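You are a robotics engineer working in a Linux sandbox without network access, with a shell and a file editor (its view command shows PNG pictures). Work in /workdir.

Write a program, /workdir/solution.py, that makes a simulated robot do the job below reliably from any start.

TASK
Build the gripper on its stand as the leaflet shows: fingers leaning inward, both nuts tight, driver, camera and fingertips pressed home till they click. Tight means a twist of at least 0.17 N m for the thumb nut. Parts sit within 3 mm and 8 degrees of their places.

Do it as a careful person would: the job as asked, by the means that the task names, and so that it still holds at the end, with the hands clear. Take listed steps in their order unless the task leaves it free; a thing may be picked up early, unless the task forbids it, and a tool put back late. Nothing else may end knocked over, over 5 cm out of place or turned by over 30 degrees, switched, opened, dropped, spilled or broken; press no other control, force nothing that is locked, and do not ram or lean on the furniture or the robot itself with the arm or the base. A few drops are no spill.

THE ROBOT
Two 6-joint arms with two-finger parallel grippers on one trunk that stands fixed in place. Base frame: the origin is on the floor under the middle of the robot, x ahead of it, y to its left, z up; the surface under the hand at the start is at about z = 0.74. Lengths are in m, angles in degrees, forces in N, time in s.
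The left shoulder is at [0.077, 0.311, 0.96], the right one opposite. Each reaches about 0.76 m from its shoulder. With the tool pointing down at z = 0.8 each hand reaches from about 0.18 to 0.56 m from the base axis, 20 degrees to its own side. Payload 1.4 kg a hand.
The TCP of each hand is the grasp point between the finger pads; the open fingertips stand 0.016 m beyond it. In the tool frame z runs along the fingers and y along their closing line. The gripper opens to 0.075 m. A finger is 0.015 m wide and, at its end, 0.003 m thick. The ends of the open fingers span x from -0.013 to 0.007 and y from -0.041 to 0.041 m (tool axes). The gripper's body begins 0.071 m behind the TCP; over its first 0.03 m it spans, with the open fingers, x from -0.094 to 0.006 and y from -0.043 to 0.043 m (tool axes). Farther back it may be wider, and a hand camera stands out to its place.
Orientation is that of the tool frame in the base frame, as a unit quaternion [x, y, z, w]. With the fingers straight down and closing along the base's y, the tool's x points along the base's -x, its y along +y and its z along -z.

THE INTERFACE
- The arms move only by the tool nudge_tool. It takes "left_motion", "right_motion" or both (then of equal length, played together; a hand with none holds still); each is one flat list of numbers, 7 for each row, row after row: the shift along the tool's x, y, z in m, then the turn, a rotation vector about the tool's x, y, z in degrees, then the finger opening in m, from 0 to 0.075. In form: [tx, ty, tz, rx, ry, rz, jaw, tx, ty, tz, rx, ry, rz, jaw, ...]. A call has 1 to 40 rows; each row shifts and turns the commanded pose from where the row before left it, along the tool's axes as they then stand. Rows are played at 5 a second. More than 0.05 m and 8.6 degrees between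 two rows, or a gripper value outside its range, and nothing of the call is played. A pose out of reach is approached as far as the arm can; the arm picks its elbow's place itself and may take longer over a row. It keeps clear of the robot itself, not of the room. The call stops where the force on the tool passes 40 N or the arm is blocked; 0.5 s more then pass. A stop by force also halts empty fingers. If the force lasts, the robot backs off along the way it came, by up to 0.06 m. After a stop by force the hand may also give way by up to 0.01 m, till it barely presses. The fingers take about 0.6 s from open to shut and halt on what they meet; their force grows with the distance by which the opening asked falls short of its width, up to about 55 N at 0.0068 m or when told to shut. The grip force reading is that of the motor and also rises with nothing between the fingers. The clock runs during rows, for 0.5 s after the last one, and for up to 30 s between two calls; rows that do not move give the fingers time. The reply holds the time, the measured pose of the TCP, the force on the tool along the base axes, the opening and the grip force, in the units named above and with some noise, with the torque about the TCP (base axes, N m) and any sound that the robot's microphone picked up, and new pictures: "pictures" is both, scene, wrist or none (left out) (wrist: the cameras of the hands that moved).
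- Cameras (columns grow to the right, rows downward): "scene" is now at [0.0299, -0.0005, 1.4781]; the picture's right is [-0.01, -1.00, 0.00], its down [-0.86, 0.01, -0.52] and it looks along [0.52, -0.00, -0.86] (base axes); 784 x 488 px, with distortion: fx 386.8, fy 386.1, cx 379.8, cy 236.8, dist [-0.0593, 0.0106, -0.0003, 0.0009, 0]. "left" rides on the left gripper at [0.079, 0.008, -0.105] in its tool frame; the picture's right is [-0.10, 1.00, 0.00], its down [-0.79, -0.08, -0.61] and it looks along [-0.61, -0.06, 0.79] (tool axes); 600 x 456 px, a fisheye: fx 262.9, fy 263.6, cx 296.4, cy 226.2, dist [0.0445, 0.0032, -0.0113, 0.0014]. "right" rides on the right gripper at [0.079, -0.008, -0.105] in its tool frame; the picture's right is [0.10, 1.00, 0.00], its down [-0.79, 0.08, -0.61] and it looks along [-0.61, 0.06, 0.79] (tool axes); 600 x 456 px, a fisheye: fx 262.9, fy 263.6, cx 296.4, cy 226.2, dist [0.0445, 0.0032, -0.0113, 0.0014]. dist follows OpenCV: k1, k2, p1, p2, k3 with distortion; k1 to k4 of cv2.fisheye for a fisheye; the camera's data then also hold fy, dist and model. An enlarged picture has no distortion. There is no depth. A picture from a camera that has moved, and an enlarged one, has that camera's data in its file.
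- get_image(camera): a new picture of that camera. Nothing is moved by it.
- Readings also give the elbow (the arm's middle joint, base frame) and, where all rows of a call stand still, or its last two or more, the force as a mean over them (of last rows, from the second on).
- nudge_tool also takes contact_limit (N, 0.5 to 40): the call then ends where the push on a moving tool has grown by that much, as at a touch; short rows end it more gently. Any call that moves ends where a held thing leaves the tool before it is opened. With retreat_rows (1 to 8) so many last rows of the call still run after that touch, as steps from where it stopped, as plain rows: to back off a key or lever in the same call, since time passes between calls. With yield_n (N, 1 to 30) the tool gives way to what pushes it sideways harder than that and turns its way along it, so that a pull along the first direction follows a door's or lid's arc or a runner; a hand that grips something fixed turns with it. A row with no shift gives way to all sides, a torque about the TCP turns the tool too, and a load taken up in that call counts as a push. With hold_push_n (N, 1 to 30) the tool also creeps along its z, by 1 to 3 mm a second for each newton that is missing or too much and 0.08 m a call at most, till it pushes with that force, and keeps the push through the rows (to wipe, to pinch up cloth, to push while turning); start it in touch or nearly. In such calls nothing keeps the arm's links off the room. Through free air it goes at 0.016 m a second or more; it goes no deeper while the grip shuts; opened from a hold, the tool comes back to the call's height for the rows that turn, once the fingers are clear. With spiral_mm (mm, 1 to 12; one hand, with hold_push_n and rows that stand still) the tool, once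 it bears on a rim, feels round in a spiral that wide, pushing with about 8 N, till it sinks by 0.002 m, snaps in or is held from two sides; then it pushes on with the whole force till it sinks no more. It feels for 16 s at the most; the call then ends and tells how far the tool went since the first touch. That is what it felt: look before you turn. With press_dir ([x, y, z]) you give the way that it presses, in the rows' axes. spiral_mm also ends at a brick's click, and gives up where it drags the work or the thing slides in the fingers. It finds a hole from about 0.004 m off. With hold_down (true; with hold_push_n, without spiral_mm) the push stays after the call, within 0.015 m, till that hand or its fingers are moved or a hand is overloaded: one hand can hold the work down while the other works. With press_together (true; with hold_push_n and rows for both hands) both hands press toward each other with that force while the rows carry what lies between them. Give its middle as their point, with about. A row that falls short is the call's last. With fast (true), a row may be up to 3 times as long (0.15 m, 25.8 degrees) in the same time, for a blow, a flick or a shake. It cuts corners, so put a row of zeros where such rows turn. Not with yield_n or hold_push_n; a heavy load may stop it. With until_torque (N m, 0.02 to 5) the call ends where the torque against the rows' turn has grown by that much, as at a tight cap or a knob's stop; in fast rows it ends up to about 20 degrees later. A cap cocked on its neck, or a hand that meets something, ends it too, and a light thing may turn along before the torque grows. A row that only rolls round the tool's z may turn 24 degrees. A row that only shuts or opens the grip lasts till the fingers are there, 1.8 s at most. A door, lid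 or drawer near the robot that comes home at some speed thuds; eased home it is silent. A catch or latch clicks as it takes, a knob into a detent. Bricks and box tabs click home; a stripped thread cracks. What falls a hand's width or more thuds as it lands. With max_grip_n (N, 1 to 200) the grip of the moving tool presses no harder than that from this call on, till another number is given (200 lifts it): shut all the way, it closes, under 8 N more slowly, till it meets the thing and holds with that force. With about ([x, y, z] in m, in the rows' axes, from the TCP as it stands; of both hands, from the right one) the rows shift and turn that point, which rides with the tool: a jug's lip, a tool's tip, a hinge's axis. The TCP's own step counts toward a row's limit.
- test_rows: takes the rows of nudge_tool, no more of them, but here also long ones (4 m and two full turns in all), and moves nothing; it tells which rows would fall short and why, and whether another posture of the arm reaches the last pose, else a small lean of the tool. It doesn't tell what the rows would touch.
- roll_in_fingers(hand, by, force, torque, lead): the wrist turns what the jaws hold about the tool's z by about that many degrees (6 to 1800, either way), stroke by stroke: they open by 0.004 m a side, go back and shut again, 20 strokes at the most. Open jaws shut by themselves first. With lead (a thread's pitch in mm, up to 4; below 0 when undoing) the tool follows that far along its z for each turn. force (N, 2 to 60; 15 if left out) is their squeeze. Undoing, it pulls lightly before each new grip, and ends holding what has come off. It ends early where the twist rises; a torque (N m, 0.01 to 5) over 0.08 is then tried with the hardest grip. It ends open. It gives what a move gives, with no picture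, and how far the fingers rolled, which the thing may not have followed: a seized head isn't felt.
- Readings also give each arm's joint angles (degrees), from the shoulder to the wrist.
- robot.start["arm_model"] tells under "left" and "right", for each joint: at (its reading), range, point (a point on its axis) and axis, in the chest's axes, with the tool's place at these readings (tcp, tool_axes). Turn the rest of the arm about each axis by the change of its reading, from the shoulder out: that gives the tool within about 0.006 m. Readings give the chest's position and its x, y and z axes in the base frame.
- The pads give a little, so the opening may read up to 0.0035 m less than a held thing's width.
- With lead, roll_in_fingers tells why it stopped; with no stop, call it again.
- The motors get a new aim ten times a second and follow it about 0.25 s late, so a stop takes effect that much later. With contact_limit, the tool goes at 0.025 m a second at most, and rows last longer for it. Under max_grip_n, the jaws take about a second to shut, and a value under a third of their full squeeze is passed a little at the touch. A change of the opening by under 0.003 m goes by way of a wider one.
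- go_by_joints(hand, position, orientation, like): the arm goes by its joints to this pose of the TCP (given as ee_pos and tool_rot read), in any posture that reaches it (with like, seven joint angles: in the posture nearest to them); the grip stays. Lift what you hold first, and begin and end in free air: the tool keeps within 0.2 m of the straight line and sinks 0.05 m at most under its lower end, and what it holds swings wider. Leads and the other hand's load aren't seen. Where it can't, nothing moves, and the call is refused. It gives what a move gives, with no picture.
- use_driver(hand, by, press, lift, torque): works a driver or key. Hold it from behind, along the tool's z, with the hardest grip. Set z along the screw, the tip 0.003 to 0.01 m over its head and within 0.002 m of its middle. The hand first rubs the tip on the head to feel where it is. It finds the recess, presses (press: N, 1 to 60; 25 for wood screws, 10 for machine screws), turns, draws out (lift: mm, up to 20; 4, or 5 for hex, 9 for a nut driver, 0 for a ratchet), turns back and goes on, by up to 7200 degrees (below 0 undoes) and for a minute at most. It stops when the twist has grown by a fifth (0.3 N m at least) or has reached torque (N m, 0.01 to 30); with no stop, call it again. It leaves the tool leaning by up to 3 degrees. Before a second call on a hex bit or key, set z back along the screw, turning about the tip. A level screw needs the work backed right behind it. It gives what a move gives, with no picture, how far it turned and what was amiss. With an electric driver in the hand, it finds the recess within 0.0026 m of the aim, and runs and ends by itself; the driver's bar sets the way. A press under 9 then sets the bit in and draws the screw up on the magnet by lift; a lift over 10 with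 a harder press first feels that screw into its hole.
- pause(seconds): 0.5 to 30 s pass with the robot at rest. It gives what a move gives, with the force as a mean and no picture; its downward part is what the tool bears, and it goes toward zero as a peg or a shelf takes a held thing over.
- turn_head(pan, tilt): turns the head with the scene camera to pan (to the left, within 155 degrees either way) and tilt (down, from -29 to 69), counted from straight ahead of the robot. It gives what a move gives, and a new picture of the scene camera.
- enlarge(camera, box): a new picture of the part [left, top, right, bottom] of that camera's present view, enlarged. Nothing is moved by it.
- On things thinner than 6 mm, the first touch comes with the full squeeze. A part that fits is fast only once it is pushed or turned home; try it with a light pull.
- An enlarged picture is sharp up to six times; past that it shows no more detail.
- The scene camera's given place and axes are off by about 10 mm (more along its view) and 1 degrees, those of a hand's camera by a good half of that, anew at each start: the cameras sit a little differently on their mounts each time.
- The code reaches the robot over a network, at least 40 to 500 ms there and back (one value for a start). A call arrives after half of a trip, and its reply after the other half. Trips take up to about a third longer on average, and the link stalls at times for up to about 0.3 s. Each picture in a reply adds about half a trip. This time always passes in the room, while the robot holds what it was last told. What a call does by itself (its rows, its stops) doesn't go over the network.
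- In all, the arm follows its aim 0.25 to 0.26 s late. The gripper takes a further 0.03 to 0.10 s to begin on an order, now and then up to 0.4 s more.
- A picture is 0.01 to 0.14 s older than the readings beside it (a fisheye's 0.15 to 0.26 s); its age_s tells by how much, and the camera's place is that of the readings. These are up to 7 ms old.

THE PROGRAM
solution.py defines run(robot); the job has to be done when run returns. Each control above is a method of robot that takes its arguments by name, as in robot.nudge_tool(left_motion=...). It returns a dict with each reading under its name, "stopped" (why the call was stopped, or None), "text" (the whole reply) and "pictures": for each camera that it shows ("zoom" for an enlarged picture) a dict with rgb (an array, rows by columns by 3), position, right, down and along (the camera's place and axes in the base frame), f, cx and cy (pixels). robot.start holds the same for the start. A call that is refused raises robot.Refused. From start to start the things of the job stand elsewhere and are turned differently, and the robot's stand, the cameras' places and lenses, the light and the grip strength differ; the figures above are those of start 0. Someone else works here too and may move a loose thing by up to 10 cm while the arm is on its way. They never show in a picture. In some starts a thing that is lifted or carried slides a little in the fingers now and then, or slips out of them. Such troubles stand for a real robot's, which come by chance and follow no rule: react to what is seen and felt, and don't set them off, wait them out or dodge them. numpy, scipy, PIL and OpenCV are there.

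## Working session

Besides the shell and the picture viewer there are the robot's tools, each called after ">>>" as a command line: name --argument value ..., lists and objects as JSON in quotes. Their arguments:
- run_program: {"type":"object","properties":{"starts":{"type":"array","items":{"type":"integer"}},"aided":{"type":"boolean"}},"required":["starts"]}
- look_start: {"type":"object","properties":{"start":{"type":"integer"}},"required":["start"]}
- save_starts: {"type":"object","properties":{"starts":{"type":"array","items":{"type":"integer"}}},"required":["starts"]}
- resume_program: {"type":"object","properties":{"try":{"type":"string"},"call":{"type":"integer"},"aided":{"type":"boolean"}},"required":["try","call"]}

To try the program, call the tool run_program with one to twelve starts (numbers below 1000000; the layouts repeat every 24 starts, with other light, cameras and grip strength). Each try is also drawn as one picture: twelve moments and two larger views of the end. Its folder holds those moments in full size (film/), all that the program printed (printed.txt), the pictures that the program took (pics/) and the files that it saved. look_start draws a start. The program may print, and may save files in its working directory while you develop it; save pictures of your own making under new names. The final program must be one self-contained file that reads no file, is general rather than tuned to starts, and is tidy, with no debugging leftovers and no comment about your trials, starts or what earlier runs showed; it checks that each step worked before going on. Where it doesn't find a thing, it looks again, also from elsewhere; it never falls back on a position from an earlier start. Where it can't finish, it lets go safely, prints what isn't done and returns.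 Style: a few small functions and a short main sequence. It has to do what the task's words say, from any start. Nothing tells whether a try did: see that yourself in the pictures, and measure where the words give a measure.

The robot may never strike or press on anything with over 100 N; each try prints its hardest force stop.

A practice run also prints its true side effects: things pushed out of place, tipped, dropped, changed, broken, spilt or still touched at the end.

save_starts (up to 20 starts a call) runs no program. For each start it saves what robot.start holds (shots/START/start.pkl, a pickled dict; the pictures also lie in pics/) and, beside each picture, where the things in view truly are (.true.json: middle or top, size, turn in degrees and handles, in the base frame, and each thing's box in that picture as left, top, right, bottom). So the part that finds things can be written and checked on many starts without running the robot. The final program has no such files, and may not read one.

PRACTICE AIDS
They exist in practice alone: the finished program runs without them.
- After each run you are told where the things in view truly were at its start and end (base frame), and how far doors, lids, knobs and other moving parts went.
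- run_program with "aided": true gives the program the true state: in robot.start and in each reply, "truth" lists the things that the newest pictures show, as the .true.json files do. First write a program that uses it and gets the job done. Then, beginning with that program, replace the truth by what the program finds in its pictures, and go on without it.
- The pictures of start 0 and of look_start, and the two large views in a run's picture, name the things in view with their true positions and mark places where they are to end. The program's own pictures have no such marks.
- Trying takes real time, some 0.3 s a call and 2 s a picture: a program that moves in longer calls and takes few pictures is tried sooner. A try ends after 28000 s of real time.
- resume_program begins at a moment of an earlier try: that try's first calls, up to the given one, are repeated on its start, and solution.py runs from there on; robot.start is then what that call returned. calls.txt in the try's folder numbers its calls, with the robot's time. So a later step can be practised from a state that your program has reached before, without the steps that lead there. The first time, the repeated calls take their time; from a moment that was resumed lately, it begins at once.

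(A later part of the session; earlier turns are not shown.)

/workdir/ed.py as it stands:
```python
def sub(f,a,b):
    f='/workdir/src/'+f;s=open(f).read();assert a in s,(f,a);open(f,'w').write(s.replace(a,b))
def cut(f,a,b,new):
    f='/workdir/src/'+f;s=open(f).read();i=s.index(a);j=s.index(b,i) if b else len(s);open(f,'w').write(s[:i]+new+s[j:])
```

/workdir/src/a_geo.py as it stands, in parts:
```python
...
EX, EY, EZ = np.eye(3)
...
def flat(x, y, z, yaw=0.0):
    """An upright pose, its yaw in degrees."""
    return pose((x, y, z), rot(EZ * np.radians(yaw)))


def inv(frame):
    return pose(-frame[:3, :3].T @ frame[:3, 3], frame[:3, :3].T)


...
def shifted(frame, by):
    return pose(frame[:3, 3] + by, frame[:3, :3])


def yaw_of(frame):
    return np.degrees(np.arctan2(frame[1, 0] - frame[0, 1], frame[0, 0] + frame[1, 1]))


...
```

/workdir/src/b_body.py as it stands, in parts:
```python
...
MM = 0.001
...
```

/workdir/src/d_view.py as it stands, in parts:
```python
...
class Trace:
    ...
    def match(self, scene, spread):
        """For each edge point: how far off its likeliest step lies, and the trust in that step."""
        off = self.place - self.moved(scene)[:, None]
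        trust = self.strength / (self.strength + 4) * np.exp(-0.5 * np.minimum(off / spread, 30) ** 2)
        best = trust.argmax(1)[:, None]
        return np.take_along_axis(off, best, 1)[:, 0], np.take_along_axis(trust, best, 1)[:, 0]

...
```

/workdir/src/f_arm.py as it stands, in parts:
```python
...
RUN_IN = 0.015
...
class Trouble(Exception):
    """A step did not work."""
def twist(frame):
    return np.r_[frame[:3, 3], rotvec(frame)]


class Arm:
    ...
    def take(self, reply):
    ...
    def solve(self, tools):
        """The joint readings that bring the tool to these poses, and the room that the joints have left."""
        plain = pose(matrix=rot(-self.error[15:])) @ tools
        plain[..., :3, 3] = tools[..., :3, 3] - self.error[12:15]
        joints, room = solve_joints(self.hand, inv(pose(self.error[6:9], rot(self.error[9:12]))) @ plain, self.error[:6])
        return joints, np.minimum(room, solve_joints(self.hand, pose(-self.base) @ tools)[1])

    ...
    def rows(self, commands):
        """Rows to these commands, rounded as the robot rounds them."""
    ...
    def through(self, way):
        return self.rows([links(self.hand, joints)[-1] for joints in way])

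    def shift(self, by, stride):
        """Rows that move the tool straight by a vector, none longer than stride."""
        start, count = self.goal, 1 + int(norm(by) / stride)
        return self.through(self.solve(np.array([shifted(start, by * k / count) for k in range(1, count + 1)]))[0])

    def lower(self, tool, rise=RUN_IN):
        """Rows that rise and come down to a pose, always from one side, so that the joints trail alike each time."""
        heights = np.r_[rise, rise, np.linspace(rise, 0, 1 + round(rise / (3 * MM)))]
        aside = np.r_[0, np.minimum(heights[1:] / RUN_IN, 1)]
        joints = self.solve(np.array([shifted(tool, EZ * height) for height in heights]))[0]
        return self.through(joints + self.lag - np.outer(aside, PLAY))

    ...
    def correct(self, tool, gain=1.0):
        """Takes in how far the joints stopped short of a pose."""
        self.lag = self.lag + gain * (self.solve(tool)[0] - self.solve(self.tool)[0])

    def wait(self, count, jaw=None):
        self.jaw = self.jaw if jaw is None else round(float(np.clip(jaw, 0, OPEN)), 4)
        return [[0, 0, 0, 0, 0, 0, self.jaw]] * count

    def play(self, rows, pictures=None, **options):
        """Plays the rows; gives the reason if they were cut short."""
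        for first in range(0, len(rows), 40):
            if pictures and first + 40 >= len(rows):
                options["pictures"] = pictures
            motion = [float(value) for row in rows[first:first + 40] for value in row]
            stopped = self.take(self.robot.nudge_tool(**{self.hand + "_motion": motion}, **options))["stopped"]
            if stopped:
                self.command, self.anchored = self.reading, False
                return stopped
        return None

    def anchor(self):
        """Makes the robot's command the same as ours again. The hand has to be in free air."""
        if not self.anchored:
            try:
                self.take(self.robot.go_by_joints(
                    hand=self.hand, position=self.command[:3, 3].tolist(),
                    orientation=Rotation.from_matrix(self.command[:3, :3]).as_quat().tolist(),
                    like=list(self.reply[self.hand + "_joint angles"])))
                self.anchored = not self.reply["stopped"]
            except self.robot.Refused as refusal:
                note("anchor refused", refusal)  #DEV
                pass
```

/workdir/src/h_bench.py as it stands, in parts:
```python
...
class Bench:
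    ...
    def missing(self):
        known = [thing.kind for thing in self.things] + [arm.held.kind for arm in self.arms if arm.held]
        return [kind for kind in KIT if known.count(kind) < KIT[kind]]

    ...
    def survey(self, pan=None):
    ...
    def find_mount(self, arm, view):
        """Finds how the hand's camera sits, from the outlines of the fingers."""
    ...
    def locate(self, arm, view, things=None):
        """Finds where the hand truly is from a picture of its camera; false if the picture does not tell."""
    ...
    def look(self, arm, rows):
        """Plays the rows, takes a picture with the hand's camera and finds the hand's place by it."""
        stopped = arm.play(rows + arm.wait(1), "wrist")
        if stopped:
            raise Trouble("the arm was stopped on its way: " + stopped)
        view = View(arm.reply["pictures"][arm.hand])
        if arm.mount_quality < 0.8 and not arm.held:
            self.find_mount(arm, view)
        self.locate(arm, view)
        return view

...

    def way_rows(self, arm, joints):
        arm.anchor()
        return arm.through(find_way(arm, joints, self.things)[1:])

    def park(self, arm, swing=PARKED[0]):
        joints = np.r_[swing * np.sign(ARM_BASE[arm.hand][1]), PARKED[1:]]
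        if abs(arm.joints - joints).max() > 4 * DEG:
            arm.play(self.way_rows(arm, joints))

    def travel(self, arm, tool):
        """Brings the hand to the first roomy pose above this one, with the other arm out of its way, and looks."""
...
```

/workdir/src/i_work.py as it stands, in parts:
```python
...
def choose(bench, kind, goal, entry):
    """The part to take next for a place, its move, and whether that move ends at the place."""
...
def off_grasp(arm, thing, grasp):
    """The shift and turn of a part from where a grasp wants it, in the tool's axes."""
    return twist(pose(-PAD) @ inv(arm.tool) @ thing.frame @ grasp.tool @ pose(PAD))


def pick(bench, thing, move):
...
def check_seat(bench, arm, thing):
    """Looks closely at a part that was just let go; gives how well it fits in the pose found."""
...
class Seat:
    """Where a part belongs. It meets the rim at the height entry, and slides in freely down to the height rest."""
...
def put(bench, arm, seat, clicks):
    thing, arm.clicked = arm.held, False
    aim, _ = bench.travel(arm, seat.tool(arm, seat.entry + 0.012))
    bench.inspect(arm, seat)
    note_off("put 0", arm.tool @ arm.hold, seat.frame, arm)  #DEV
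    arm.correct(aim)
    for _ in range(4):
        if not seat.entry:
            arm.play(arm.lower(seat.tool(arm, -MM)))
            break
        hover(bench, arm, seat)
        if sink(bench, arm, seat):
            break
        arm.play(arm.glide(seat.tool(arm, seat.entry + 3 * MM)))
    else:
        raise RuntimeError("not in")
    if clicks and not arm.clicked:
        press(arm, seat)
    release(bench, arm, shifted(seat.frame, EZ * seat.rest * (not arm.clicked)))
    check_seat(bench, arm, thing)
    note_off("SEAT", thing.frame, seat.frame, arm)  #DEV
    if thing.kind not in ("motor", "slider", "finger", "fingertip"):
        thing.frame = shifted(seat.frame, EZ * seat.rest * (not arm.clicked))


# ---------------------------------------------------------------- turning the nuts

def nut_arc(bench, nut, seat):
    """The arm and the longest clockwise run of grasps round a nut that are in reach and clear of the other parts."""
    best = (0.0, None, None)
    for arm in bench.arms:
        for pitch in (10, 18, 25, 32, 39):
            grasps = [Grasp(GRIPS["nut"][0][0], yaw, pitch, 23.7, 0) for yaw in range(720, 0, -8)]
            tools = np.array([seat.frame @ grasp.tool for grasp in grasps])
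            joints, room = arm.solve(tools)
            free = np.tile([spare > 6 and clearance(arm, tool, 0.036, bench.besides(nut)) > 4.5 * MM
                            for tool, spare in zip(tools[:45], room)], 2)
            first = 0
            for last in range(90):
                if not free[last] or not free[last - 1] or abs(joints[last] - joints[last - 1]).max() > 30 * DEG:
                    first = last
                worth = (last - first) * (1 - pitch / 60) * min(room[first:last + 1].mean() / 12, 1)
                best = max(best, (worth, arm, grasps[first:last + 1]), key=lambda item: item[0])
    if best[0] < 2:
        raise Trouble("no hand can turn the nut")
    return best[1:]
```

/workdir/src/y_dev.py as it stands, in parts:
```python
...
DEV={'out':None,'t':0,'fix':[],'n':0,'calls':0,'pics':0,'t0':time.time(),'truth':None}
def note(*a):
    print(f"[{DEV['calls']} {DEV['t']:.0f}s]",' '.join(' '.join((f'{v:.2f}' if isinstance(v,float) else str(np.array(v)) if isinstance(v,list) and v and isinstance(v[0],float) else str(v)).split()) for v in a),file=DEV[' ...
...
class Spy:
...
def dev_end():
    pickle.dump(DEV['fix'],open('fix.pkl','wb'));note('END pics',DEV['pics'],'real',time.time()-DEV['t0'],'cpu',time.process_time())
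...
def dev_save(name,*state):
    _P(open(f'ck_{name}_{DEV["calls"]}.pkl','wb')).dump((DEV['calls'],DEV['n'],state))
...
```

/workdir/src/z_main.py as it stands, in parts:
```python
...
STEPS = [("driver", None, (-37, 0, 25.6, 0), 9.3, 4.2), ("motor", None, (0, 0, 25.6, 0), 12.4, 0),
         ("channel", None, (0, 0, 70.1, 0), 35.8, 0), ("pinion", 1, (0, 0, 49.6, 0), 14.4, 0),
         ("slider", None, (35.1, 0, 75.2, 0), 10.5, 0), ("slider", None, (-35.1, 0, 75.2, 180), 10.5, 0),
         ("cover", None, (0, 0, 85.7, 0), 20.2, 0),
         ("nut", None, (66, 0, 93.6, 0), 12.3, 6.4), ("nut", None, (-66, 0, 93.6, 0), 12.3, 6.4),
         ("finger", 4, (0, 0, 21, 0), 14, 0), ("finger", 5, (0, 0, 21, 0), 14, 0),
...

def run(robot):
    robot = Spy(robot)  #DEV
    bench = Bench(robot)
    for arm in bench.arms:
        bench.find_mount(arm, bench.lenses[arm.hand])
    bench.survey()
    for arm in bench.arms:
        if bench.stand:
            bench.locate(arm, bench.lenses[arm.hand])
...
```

```bash
cd /workdir && grep -E "RES|>>|name|arc" runs/022_start7/out.txt | cut -c1-700
```

```text
[178 0s] arc right 18 72
[188 668s] RES 0 10 None None turn 70.31 w 23.50 9.10 0.07 [0.01 0.02 0.09] 0.08 [6.4 2.5 0.7] h 1.24 (-120.0, 0.835, 0)
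[193 678s] RES 1 10 None None turn 69.90 w 23.00 14.20 -0.02 [0.06 0.01 0.11] 0.09 [6.3 2.1 1.2] h 1.03 (168.0, 0.835, 0)
[198 688s] RES 2 10 None None turn 69.85 w 22.80 10.50 -0.08 [ 0. -0.01 0.1 ] 0.05 [5.8 2.6 1.8] h 0.86 (98.0, 0.835, 0)
[203 698s] RES 3 10 None None turn 70.01 w 23.20 12.20 -0.06 [0.04 0.03 0.07] 0.01 [6. 1.9 3.2] h 0.70 (30.0, 0.835, 0)
[208 708s] RES 4 10 None None turn 69.95 w 23.00 12.40 -0.02 [-0.04 0.06 0.08] 0.01 [5.3 2.3 2.9] h 0.47 (-42.0, 0.834, 0)
[213 718s] RES 5 10 None None turn 70.68 w 22.80 10.30 -0.10 [-0.03 0.05 0.1 ] 0.08 [7. 3. 1.5] h 0.28 (-111.0, 0.834, 0)
[218 728s] RES 6 10 None None turn 69.64 w 23.20 10.30 0.00 [-0.03 0.03 0.16] 0.04 [5.8 2. 1.1] h 0.11 (-171.0, 0.834, 0)
[223 739s] RES 7 10 None None turn 70.84 w 23.20 8.50 -0.11 [0.01 0.03 0.21] 0.04 [6.6 2.4 0.6] h 0.05 (165.0, 0.834, 0)
[228 749s] RES 8 10 None None turn 69.49 w 23.00 9.50 -0.02 [0.01 0.06 0.1 ] 0.09 [ 7.4 3.8 -0.3] h 0.06 (159.0, 0.834, 0)
[233 759s] RES 9 10 None None turn 70.53 w 23.20 8.50 -0.02 [-0.01 0.11 0.11] 0.10 [6.6 2.7 0. ] h 0.09 (159.0, 0.834, 0)
[238 768s] RES 10 15 None None turn 70.11 w 23.20 11.20 -0.04 [0. 0.06 0.15] 0.09 [ 0.7 -0.9 -3.4] h 0.08 (159.0, 0.834, 0)
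[240 774s] >> nudge_tool ['stopped in row 3 (right hand): the torque grew by the amount asked; the commanded pose is now the measured one']
[244 777s] RES 11 20 0.10 stopped in row 3 (right hand): the torque grew by the amount asked; the commanded pose is now the measured one turn 14.48 w 23.00 16.80 -0.06 [ 0.02 -0.01 -0.2 ] -0.02 [-7.4 -2.5 0.1] h 0.06 (159.0, 0.834, 0)
[246 784s] >> nudge_tool ['stopped in row 8 (right hand): the torque grew by the amount asked; the commanded pose is now the measured one']
[250 788s] RES 12 20 0.20 stopped in row 8 (right hand): the torque grew by the amount asked; the commanded pose is now the measured one turn 46.35 w 23.00 16.80 -0.06 [-0.04 -0.02 -0.21] -0.02 [-7.7 -2.2 1. ] h 0.09 (157.0, 0.834, 0)
[252 794s] >> nudge_tool ['stopped in row 4 (right hand): the torque grew by the amount asked; the commanded pose is now the measured one']
[256 797s] RES 13 30 0.20 stopped in row 4 (right hand): the torque grew by the amount asked; the commanded pose is now the measured one turn 16.86 w 23.00 25.90 -0.07 [ 0. 0.02 -0.18] -0.02 [-7.5 -2.3 -2.3] h 0.07 (156.0, 0.834, 0)
[261 808s] RES 14 30 0.30 None turn 70.32 w 23.00 26.60 -0.03 [0.04 0.05 0.18] 0.10 [5.7 1.7 2.1] h 0.06 (153.0, 0.834, 0)
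[263 813s] >> nudge_tool ['stopped in row 3 (right hand): the torque grew by the amount asked; the commanded pose is now the measured one']
[264 814s] >> nudge_tool ["right hand out of reach, approached as far as the arm can: row 1 (row 1: the arm can't take that pose from this posture; short by 0.0 m and 3.0 degree"]
[267 816s] RES 15 200 0.30 stopped in row 3 (right hand): the torque grew by the amount asked; the commanded pose is now the measured one turn 7.22 w 22.80 60.00 -0.03 [ 0.04 -0.18 -0.43] -0.02 [-8. -1.8 -1.8] h 0.09 (147.0, 0.834, 0)
[269 820s] >> nudge_tool ['stopped in row 3 (right hand): the torque grew by the amount asked; the commanded pose is now the measured one']
[270 822s] >> nudge_tool ["right hand out of reach, approached as far as the arm can: row 1 (row 1: the arm can't take that pose from this posture; short by 0.0 m and 3.0 degree"]
[273 824s] RES 16 200 0.40 stopped in row 3 (right hand): the torque grew by the amount asked; the commanded pose is now the measured one turn 6.96 w 22.50 60.30 -0.07 [-0.03 -0.02 -0.54] -0.02 [-7.4 -1.2 -2.2] h 0.07 (140.0, 0.834, 0)
[275 828s] >> nudge_tool ['stopped in row 4 (right hand): the torque grew by the amount asked; the commanded pose is now the measured one']
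[279 832s] RES 17 200 0.60 stopped in row 4 (right hand): the torque grew by the amount asked; the commanded pose is now the measured one turn 13.49 w 22.10 60.40 -0.07 [-0.07 0.11 -0.51] -0.08 [-6.7 -1.6 -2.5] h 0.07 (128.0, 0.834, 0)
[279 832s] [{'name': 'thumb nut', 'centre': [0.435, -0.116, 0.841], 'size': [0.024, 0.024, 0.014], 'yaw': 128.0, 'tilt': 0, 'foot_top_z': [0.834, 0.848]}, {'name': 'thumb nut', 'centre': [0.415, 0.09, 0.747], 'size': [0.024, 0.024, 0.014], 'yaw': -67.0, 'tilt': 0, 'foot_top_z': [0.74, 0.754]}]
```

```bash
cd /workdir && cat > tmp/p1.py <<'EOF'
exec(open('/workdir/ed.py').read())
cut('f_arm.py','    def play(self','    def anchor','''    def play(self, rows, pictures=None, **options):
        """Plays the rows; true if the torque that was asked for ended them. Any other stop is a trouble."""
        for first in range(0, len(rows), 40):
            if pictures and first + 40 >= len(rows):
                options["pictures"] = pictures
            motion = [float(value) for row in rows[first:first + 40] for value in row]
            stopped = self.take(self.robot.nudge_tool(**{self.hand + "_motion": motion}, **options))["stopped"]
            if stopped:
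                self.command, self.anchored = self.reading, False
            if self.held and self.width < 3 * MM:
                kind, self.held = self.held.kind, None
                raise Trouble(f"the {kind} slipped out of the fingers")
            if stopped and "torque grew" not in stopped:
                raise Trouble(stopped)
            if stopped:
                return True
        return False

''')
sub('h_bench.py','''        stopped = arm.play(rows + arm.wait(1), "wrist")
        if stopped:
            raise Trouble("the arm was stopped on its way: " + stopped)
''','''        arm.play(rows + arm.wait(1), "wrist")
''')
sub('h_bench.py','''    def way_rows(self''','''    def get_bearings(self):
        """Finds the stand, the hands' true places and the parts."""
        for arm in self.arms:
            self.find_mount(arm, self.lenses[arm.hand])
        for pan in (None, 0, 35, -35):
            if self.stand is None:
                self.survey(pan)
        if self.stand is None:
            raise Trouble("the stand is not in sight")
        found = [arm for arm in self.arms if self.locate(arm, self.lenses[arm.hand])] or self.arms
        base = np.mean([(arm.tool - arm.reading)[:3, 3] for arm in found], 0) * (1, 1, 0)
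        for arm in self.arms:
            arm.base = base
            self.park(arm)
        self.survey(0)

    def way_rows(self''')
cut('i_work.py','    else:\n        raise RuntimeError("not in")','    if clicks and','''    else:
        raise Trouble(f"the {thing.kind} does not go into its seat")
''')
s=open('/workdir/src/i_work.py').read()
s=s.replace('''# ---------------------------------------------------------------- turning the nuts

''','''# ---------------------------------------------------------------- turning the nuts

LEAD, NUT_OPENING, TIGHT = 1.0 * MM, 0.036, 0.32


''').replace("tool, 0.036, bench","tool, NUT_OPENING, bench")
s+='''

def nut_height(bench, arm, nut, seat):
    """Measures how far a nut is above its seat."""
    if check_seat(bench, arm, nut) < 0.5:
        raise Trouble("the nut is not to be seen on its stud")
    height = (nut.frame - seat.frame)[2, 3]
    nut.frame = shifted(seat.frame, EZ * max(height, 0))
    return height


def tighten(bench, nut, seat):
    """Runs a nut down with a light grip, then turns it with a hard one until it has twice withstood the twist."""
    arm, grasps = nut_arc(bench, nut, seat)
    drop = LEAD * (len(grasps) - 1) / 45

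    def turn(order, parts=1):
        joints = arm.solve(np.array([nut.frame @ grasp.tool for grasp in order]))[0]
        return arm.through([way for a, b in zip(joints, joints[1:]) for way in np.linspace(a, b, parts + 1)[1:]])

    arm.wait(0, NUT_OPENING)
    for _ in range(2):
        arm.correct(bench.travel(arm, shifted(nut.frame @ grasps[0].tool, EZ * RUN_IN))[0])
        arm.play(arm.lower(nut.frame @ grasps[0].tool))
        arm.lag, tight = np.zeros(6), False
        for _ in range(40):
            height = nut_height(bench, arm, nut, seat)
            note("NUT", height * 1000, off_grasp(arm, nut, grasps[0])[:3] * 1000, arm.hand, grasps[0].pitch, len(grasps))  #DEV
            for _ in range(min(int((height - 0.15 * MM) / drop + 0.5), 5)):
                nut.frame = shifted(nut.frame, -EZ * drop)
                arm.play(arm.wait(1, 0.0) + turn(grasps) + arm.wait(1) + arm.wait(1, NUT_OPENING)
                         + turn(grasps[::-1]) + arm.wait(1), max_grip_n=12)
            if height < 0.15 * MM + 0.5 * drop:
                arm.play(arm.wait(2, 0.0), max_grip_n=200)
                tight = arm.play(turn(grasps[:10], 3), until_torque=TIGHT)
                note("TIGHT", tight, np.array(arm.reply[arm.hand + "_wrist_torque"]), yaw_of(arm.tool @ inv(nut.frame @ grasps[0].tool)))  #DEV
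                if tight:
                    break
                arm.play(arm.wait(1, NUT_OPENING) + turn(grasps[:10][::-1]) + arm.wait(1))
        arm.play(arm.wait(1, NUT_OPENING) + arm.shift(EZ * 0.03, 0.006))
        if not tight:
            raise Trouble("the nut does not come tight")
'''
open('/workdir/src/i_work.py','w').write(s)
cut('z_main.py','def run(robot)',None,'''def recover(bench):
    for arm in bench.arms:
        if arm.held:
            raise RuntimeError("still held")
        arm.play(arm.shift(EZ * 0.03, 0.01))
        bench.park(arm)
    bench.survey(0)


def fit(bench, kind, seat):
    """Brings a part of this kind into its seat, beginning anew after each trouble; gives the part."""
    for _ in range(5):
        try:
            thing, move, final = choose(bench, kind, seat.frame, seat.entry)
            note("=====", kind, final, move.arm.hand, move.grasp.pitch, move.grasp.point * 1000, move.grasp.width * 1000, move.cost)  #DEV
            pick(bench, thing, move)
            if not final:
                put(bench, move.arm, Seat(bench.stand, inv(bench.stand.frame) @ move.frame), False)
                continue
            move.arm.hold = move.arm.hold @ inv(move.frame) @ seat.frame
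            put(bench, move.arm, seat, seat.rest and kind != "nut")
            thing.loose = False
            return thing
        except Trouble as trouble:
            note("TROUBLE", trouble)  #DEV
            recover(bench)
    raise Trouble(f"the {kind} could not be fitted")


def run(robot):
    robot = Spy(robot)  #DEV
    bench, built = Bench(robot), []
    try:
        bench.get_bearings()
        note("missing", bench.missing())  #DEV
        for kind, on, (x, y, z, yaw), entry, rest in STEPS:
            dev_save(len(built), bench, built)  #DEV
            seat = Seat(built[on] if on else bench.stand, flat(x * MM, y * MM, z * MM, yaw), entry * MM, rest * MM)
            thing = fit(bench, kind, seat)
            if kind == "nut":
                tighten(bench, thing, seat)
            built.append(thing)
        for arm in bench.arms:
            bench.park(arm)
    except Exception:
        note(traceback.format_exc())
    dev_end()  #DEV
''')
EOF
python tmp/p1.py && cat >> src/y_dev.py <<'EOF'
EOF
./mk.sh
```

```text
1658 solution.py
```

>>> run_program --starts '[26,27,8,10]' --aided true

```text
start 26: the program ran to its end; ended at 1521 s after 528 calls; force stops 0; side effects: none; picture: runs/023_start26/film.png
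truly, at the start (base frame, m): gear motor middle [0.519, 0.202, 0.772], turned 170.0 degrees; guide channel middle [0.311, 0.321, 0.748], turned 92.0 degrees; pinion middle [0.332, -0.038, 0.751], turned 96.0 degrees; slotted cover middle [0.341, -0.331, 0.744], turned -157.0 degrees; toothed slider middle [0.439, 0.163, 0.757], turned -2.0 degrees; gripper finger middle [0.36, -0.162, 0.774], turned -119.0 degrees; toothed slider middle [0.489, 0.426, 0.757], turned 137.0 degrees; gripper finger middle [0.384, -0.458, 0.774], turned 160.0 degrees; motor driver middle [0.568, 0.137, 0.756], turned -145.0 degrees; thumb nut middle [0.383, 0.022, 0.747], turned -120.0 degrees; rubber fingertip middle [0.503, -0.23, 0.753], turned 109.0 degrees; thumb nut middle [0.464, -0.186, 0.747], turned -163.0 degrees; rubber fingertip middle [0.491, -0.331, 0.753], turned -54.0 degrees; palm camera middle [0.608, 0.262, 0.754], turned -154.0 degrees
truly, at the end (base frame, m): gear motor middle [0.485, 0.0, 0.798], turned -161.0 degrees; guide channel middle [0.486, 0.0, 0.818], turned 90.0 degrees; pinion middle [0.486, 0.0, 0.826], turned -176.0 degrees; slotted cover middle [0.485, 0.0, 0.83], turned -90.0 degrees; toothed slider middle [0.485, -0.018, 0.833], turned -90.0 degrees; gripper finger middle [0.485, 0.032, 0.87], turned 91.0 degrees; toothed slider middle [0.486, 0.019, 0.833], turned 91.0 degrees; gripper finger middle [0.485, -0.031, 0.87], turned -90.0 degrees; motor driver middle [0.485, 0.037, 0.783], turned -91.0 degrees; thumb nut middle [0.485, -0.066, 0.841], turned -94.0 degrees; rubber fingertip middle [0.485, -0.021, 0.903], turned 89.0 degrees; thumb nut middle [0.485, 0.066, 0.841], turned -161.0 degrees; rubber fingertip middle [0.485, 0.022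, 0.903], turned -89.0 degrees; palm camera middle [0.439, 0.0, 0.799], turned -90.0 degrees

start 27: the program ran to its end; ended at 1373 s after 486 calls; force stops 0; side effects: none; picture: runs/023_start27/film.png
truly, at the start (base frame, m): gear motor middle [0.606, 0.062, 0.772], turned -32.0 degrees; guide channel middle [0.358, 0.287, 0.748], turned 128.0 degrees; pinion middle [0.588, -0.254, 0.751], turned 10.0 degrees; slotted cover middle [0.314, -0.319, 0.744], turned 70.0 degrees; toothed slider middle [0.483, 0.087, 0.757], turned -76.0 degrees; gripper finger middle [0.412, -0.392, 0.774], turned -149.0 degrees; toothed slider middle [0.49, 0.368, 0.757], turned -171.0 degrees; gripper finger middle [0.404, -0.247, 0.774], turned -37.0 degrees; motor driver middle [0.343, 0.151, 0.756], turned -64.0 degrees; thumb nut middle [0.369, 0.063, 0.747], turned -175.0 degrees; rubber fingertip middle [0.382, -0.063, 0.753], turned 163.0 degrees; thumb nut middle [0.504, -0.343, 0.747], turned 64.0 degrees; rubber fingertip middle [0.347, -0.468, 0.753], turned 94.0 degrees; palm camera middle [0.501, 0.207, 0.754], turned 147.0 degrees
truly, at the end (base frame, m): gear motor middle [0.485, -0.1, 0.798], turned -18.0 degrees; guide channel middle [0.485, -0.1, 0.818], turned 90.0 degrees; pinion middle [0.485, -0.1, 0.826], turned 57.0 degrees; slotted cover middle [0.485, -0.1, 0.83], turned -90.0 degrees; toothed slider middle [0.486, -0.115, 0.833], turned -90.0 degrees; gripper finger middle [0.486, -0.128, 0.87], turned -90.0 degrees; toothed slider middle [0.486, -0.085, 0.833], turned 90.0 degrees; gripper finger middle [0.486, -0.07, 0.87], turned 90.0 degrees; motor driver middle [0.485, -0.063, 0.783], turned -90.0 degrees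; thumb nut middle [0.485, -0.034, 0.841], turned -161.0 degrees; rubber fingertip middle [0.486, -0.118, 0.903], turned 89.0 degrees; thumb nut middle [0.485, -0.166, 0.841], turned 85.0 degrees; rubber fingertip middle [0.486, -0.079, 0.903], turned 88.0 degrees; palm camera middle [0.439, -0.1, 0.799], turned 90.0 degrees

start 8: the program ran to its end; ended at 1418 s after 502 calls; force stops 0; side effects: none; picture: runs/023_start8/film.png
truly, at the start (base frame, m): gear motor middle [0.538, 0.316, 0.772], turned -111.0 degrees; guide channel middle [0.376, 0.284, 0.748], turned -21.0 degrees; pinion middle [0.595, 0.053, 0.751], turned -94.0 degrees; slotted cover middle [0.311, -0.4, 0.744], turned 98.0 degrees; toothed slider middle [0.371, 0.123, 0.757], turned 18.0 degrees; gripper finger middle [0.512, -0.304, 0.774], turned 172.0 degrees; toothed slider middle [0.292, 0.401, 0.757], turned -95.0 degrees; gripper finger middle [0.332, -0.219, 0.774], turned 145.0 degrees; motor driver middle [0.664, 0.132, 0.756], turned -32.0 degrees; thumb nut middle [0.526, -0.233, 0.747], turned -167.0 degrees; rubber fingertip middle [0.391, -0.461, 0.753], turned -46.0 degrees; thumb nut middle [0.586, -0.085, 0.747], turned -137.0 degrees; rubber fingertip middle [0.605, -0.198, 0.753], turned -110.0 degrees; palm camera middle [0.478, 0.173, 0.754], turned -104.0 degrees
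truly, at the end (base frame, m): gear motor middle [0.486, -0.05, 0.798], turned 158.0 degrees; guide channel middle [0.485, -0.05, 0.818], turned -90.0 degrees; pinion middle [0.486, -0.05, 0.826], turned -127.0 degrees; slotted cover middle [0.485, -0.05, 0.83], turned -90.0 degrees; toothed slider middle [0.485, -0.065, 0.833], turned -91.0 degrees; gripper finger middle [0.486, -0.021, 0.87], turned 90.0 degrees; toothed slider middle [0.486, -0.034, 0.833], turned 90.0 degrees; gripper finger middle [0.485, -0.079, 0.87], turned -91.0 degrees; motor driver middle [0.485, -0.013, 0.783], turned -90.0 degrees; thumb nut middle [0.485, -0.116, 0.841], turned -135.0 degrees; rubber fingertip middle [0.485, -0.068, 0.903], turned -90.0 degrees; thumb nut middle [0.485, 0.016, 0.841], turned -172.0 degrees; rubber fingertip middle [0.486, -0.031, 0.903], turned -90.0 degrees; palm camera middle [0.439, -0.05, 0.799], turned -90.0 degrees

start 10: the program ran to its end; ended at 909 s after 297 calls; force stops 0; side effects: none; picture: runs/023_start10/film.png
truly, at the start (base frame, m): gear motor middle [0.339, 0.053, 0.772], turned -79.0 degrees; guide channel middle [0.342, 0.196, 0.748], turned -87.0 degrees; pinion middle [0.275, 0.063, 0.751], turned -54.0 degrees; slotted cover middle [0.324, -0.096, 0.744], turned 64.0 degrees; toothed slider middle [0.421, 0.157, 0.757], turned -9.0 degrees; gripper finger middle [0.511, -0.375, 0.774], turned -124.0 degrees; toothed slider middle [0.431, 0.376, 0.757], turned 57.0 degrees; gripper finger middle [0.334, -0.437, 0.774], turned 97.0 degrees; motor driver middle [0.33, 0.324, 0.756], turned -29.0 degrees; thumb nut middle [0.611, -0.033, 0.747], turned 67.0 degrees; rubber fingertip middle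 [0.563, -0.293, 0.753], turned 64.0 degrees; thumb nut middle [0.434, -0.236, 0.747], turned 42.0 degrees; rubber fingertip middle [0.298, -0.238, 0.753], turned -142.0 degrees; palm camera middle [0.52, 0.101, 0.754], turned 16.0 degrees
truly, at the end (base frame, m): gear motor middle [0.485, -0.1, 0.798], turned 10.0 degrees; guide channel middle [0.485, -0.1, 0.818], turned -90.0 degrees; pinion middle [0.485, -0.1, 0.826], turned -162.0 degrees; slotted cover middle [0.486, -0.1, 0.83], turned -90.0 degrees; toothed slider middle [0.485, -0.115, 0.833], turned -90.0 degrees; toothed slider middle [0.485, -0.083, 0.833], turned 90.0 degrees; gripper finger middle [0.334, -0.437, 0.774], turned 97.0 degrees; motor driver middle [0.485, -0.063, 0.784], turned -90.0 degrees; thumb nut middle [0.485, -0.034, 0.847], turned 29.0 degrees; thumb nut middle [0.485, -0.166, 0.841], turned -72.0 degrees; rubber fingertip middle [0.298, -0.238, 0.753], turned -142.0 degrees; palm camera middle [0.52, 0.101, 0.754], turned 16.0 degrees; leaflet middle [0.794, -0.159, 0.873], turned -92.0 degrees
```

```bash
cd /workdir; cat > st.py <<'EOF'
# compact per-step summary of runs
import sys,re,glob
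for pat in sys.argv[1:]:
  for d in sorted(glob.glob(f'runs/{pat}*')):
    out=[];cur=None
    def flush():
        if cur: out.append(cur['n']+':'+''.join(f"{k}{cur[k]}" for k in 'khswp' if cur[k])+cur['x'])
    for l in open(d+'/out.txt'):
        m=re.match(r'\[(\d+) (\d+)s\] (.*)',l)
        if not m: continue
        b=m[3]
        if b.startswith('====='):
            flush();w=b.split();cur=dict(n=w[1][:3]+w[1][6:7]+('' if w[2]=='True' else '~')+w[3][0].upper()+w[4],k=0,h=0,s=0,w=0,p=0,x='')
        elif b.startswith('END'): flush();cur=None;out.append(f'END {m[2]}s real '+b.split()[4].split('.')[0])
        elif cur is None:
            if b.startswith(('TROU','Trace','missing [\'')): out.append(f'<{m[1]} {b[-110:]}>')
        elif b.startswith('pick 1'): cur['k']+=1
        elif re.match('put [1-4]',b): cur['hswp'[int(b[4])-1]]+=1
        elif 'snap' in b: cur['x']+='*'
        elif b.startswith('TIGHT'): cur['x']+='T' if 'True' in b else 't'
        elif b.startswith('SEAT'):
            v=[float(x) for x in re.findall(r'-?\d+\.\d*',b)[:6]]
            if max(map(abs,v[:3]))>1.3 or max(map(abs,v[3:5]))>3: cur['x']+='(S '+' '.join(f'{x:.1f}' for x in v)+')'
        elif b.startswith('tight way'): cur['x']+='(tw'+b.split()[2].split('.')[0]+')'
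        elif b.startswith(('TROU','Trace','>>','NOT','!')) and 'torque grew' not in b: cur['x']+=f'<{m[1]} {b[-130:] if b[0]=="T" else b[:130]}>'
    flush();print(d[5:],' '.join(out));print()
EOF
python st.py 023
```

```text
023_start10 driL32:k2h3s1w1p1*<45 >> nudge_tool ['heard: pop']> motR10:k1h3s3 chalR25:k2h6s5 pinR0:k3h2s3 sliR32:k3h2s2 sliL39:k2h2s2 covR0:k1h6s6w3 nutR10:k2h2s2(S -0.4 -0.1 5.8 0.1 -0.3 0.0)TT nutL39:k3h4s2(S -0.2 -0.2 6.3 0.0 -0.1 0.0)<297 >> nudge_tool ['stopped in row 5 (right hand): the held thing left the tool; the commanded pose is now the measured one']><297 opped) <run_path>.Trouble: stopped in row 5 (right hand): the held thing left the tool; the commanded pose is now the measured one> END 909s real 819

023_start26 driL25:k1h7s3w5p1* motL18:k1h5s2 chalL32:<94 TROUBLE the channel is not where it was> chalL32:k2h1s5w1 pinL25:k1h3s2 sliL32:k3h3s2w1 sliL18:k3h6s2 covR32:k2h1s3 nutR18:k3h2s2(S -0.2 -0.3 6.3 -0.1 0.2 0.0)tTT nutR32:k1h3s2(S 0.0 0.2 6.0 -0.0 0.1 -0.0)tTT finR32:k1h4s3 fin~R18:k2(S 0.7 1.2 1.5 -0.2 -0.4 -0.2) finL25:k3h2s2 fintR32:k1h8s5w6p1* fintR39:k1h4s5w4p3* camL39:k3h3s2p1* END 1521s real 1535

023_start27 driR25:k1h2s2p1* motL32:k3<52 TROUBLE the grip missed the motor> motL39:k3h4s2 chalL45:k3h6s5w1 pinR18:k3h2s2 sliR32:k1h2s2 sliL39:k3h2s3 covR0:k1h2s4w1 nutR10:k2h2s1(S -0.1 0.3 6.4 -0.1 0.1 0.1)TT nutR25:k1h3s2w1(S -0.0 0.7 6.3 -0.2 0.0 0.0)TT finR18:k1h1s3 finR25:k1h3s3 fintR18:k2h2s2w1p3*(S 1.2 2.7 -0.4 -1.4 0.3 -0.3) fintR25:k2h8s5w4p2* camL39:k2h4s2p1* END 1373s real 1344

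023_start8 driL39:k1h3s2p1* motL25:k2h3s3 chalL39:k1h4s9w3 pinL32:k1h2s3 sliR18:k3h4s3 sliL32:k1h5s3 covR25:k2h2s3w1 nutR18:k1h3s2(S -0.1 -0.1 6.6 -0.0 0.3 0.0)ttTT nutR32:k1h3s2(S -0.2 0.5 6.3 -0.2 -0.1 0.0)ttTT finR25:k2h2s3 finR32:k2h2s2 fintR25:k3h3s3w3p4*(S 0.7 1.4 -1.2 -1.1 0.3 -0.1) fintR39:k1h5s6w6p3*(S -0.7 -0.3 -1.7 0.5 -0.5 -0.1) camL39:k1h1s1p1* END 1418s real 1419
```

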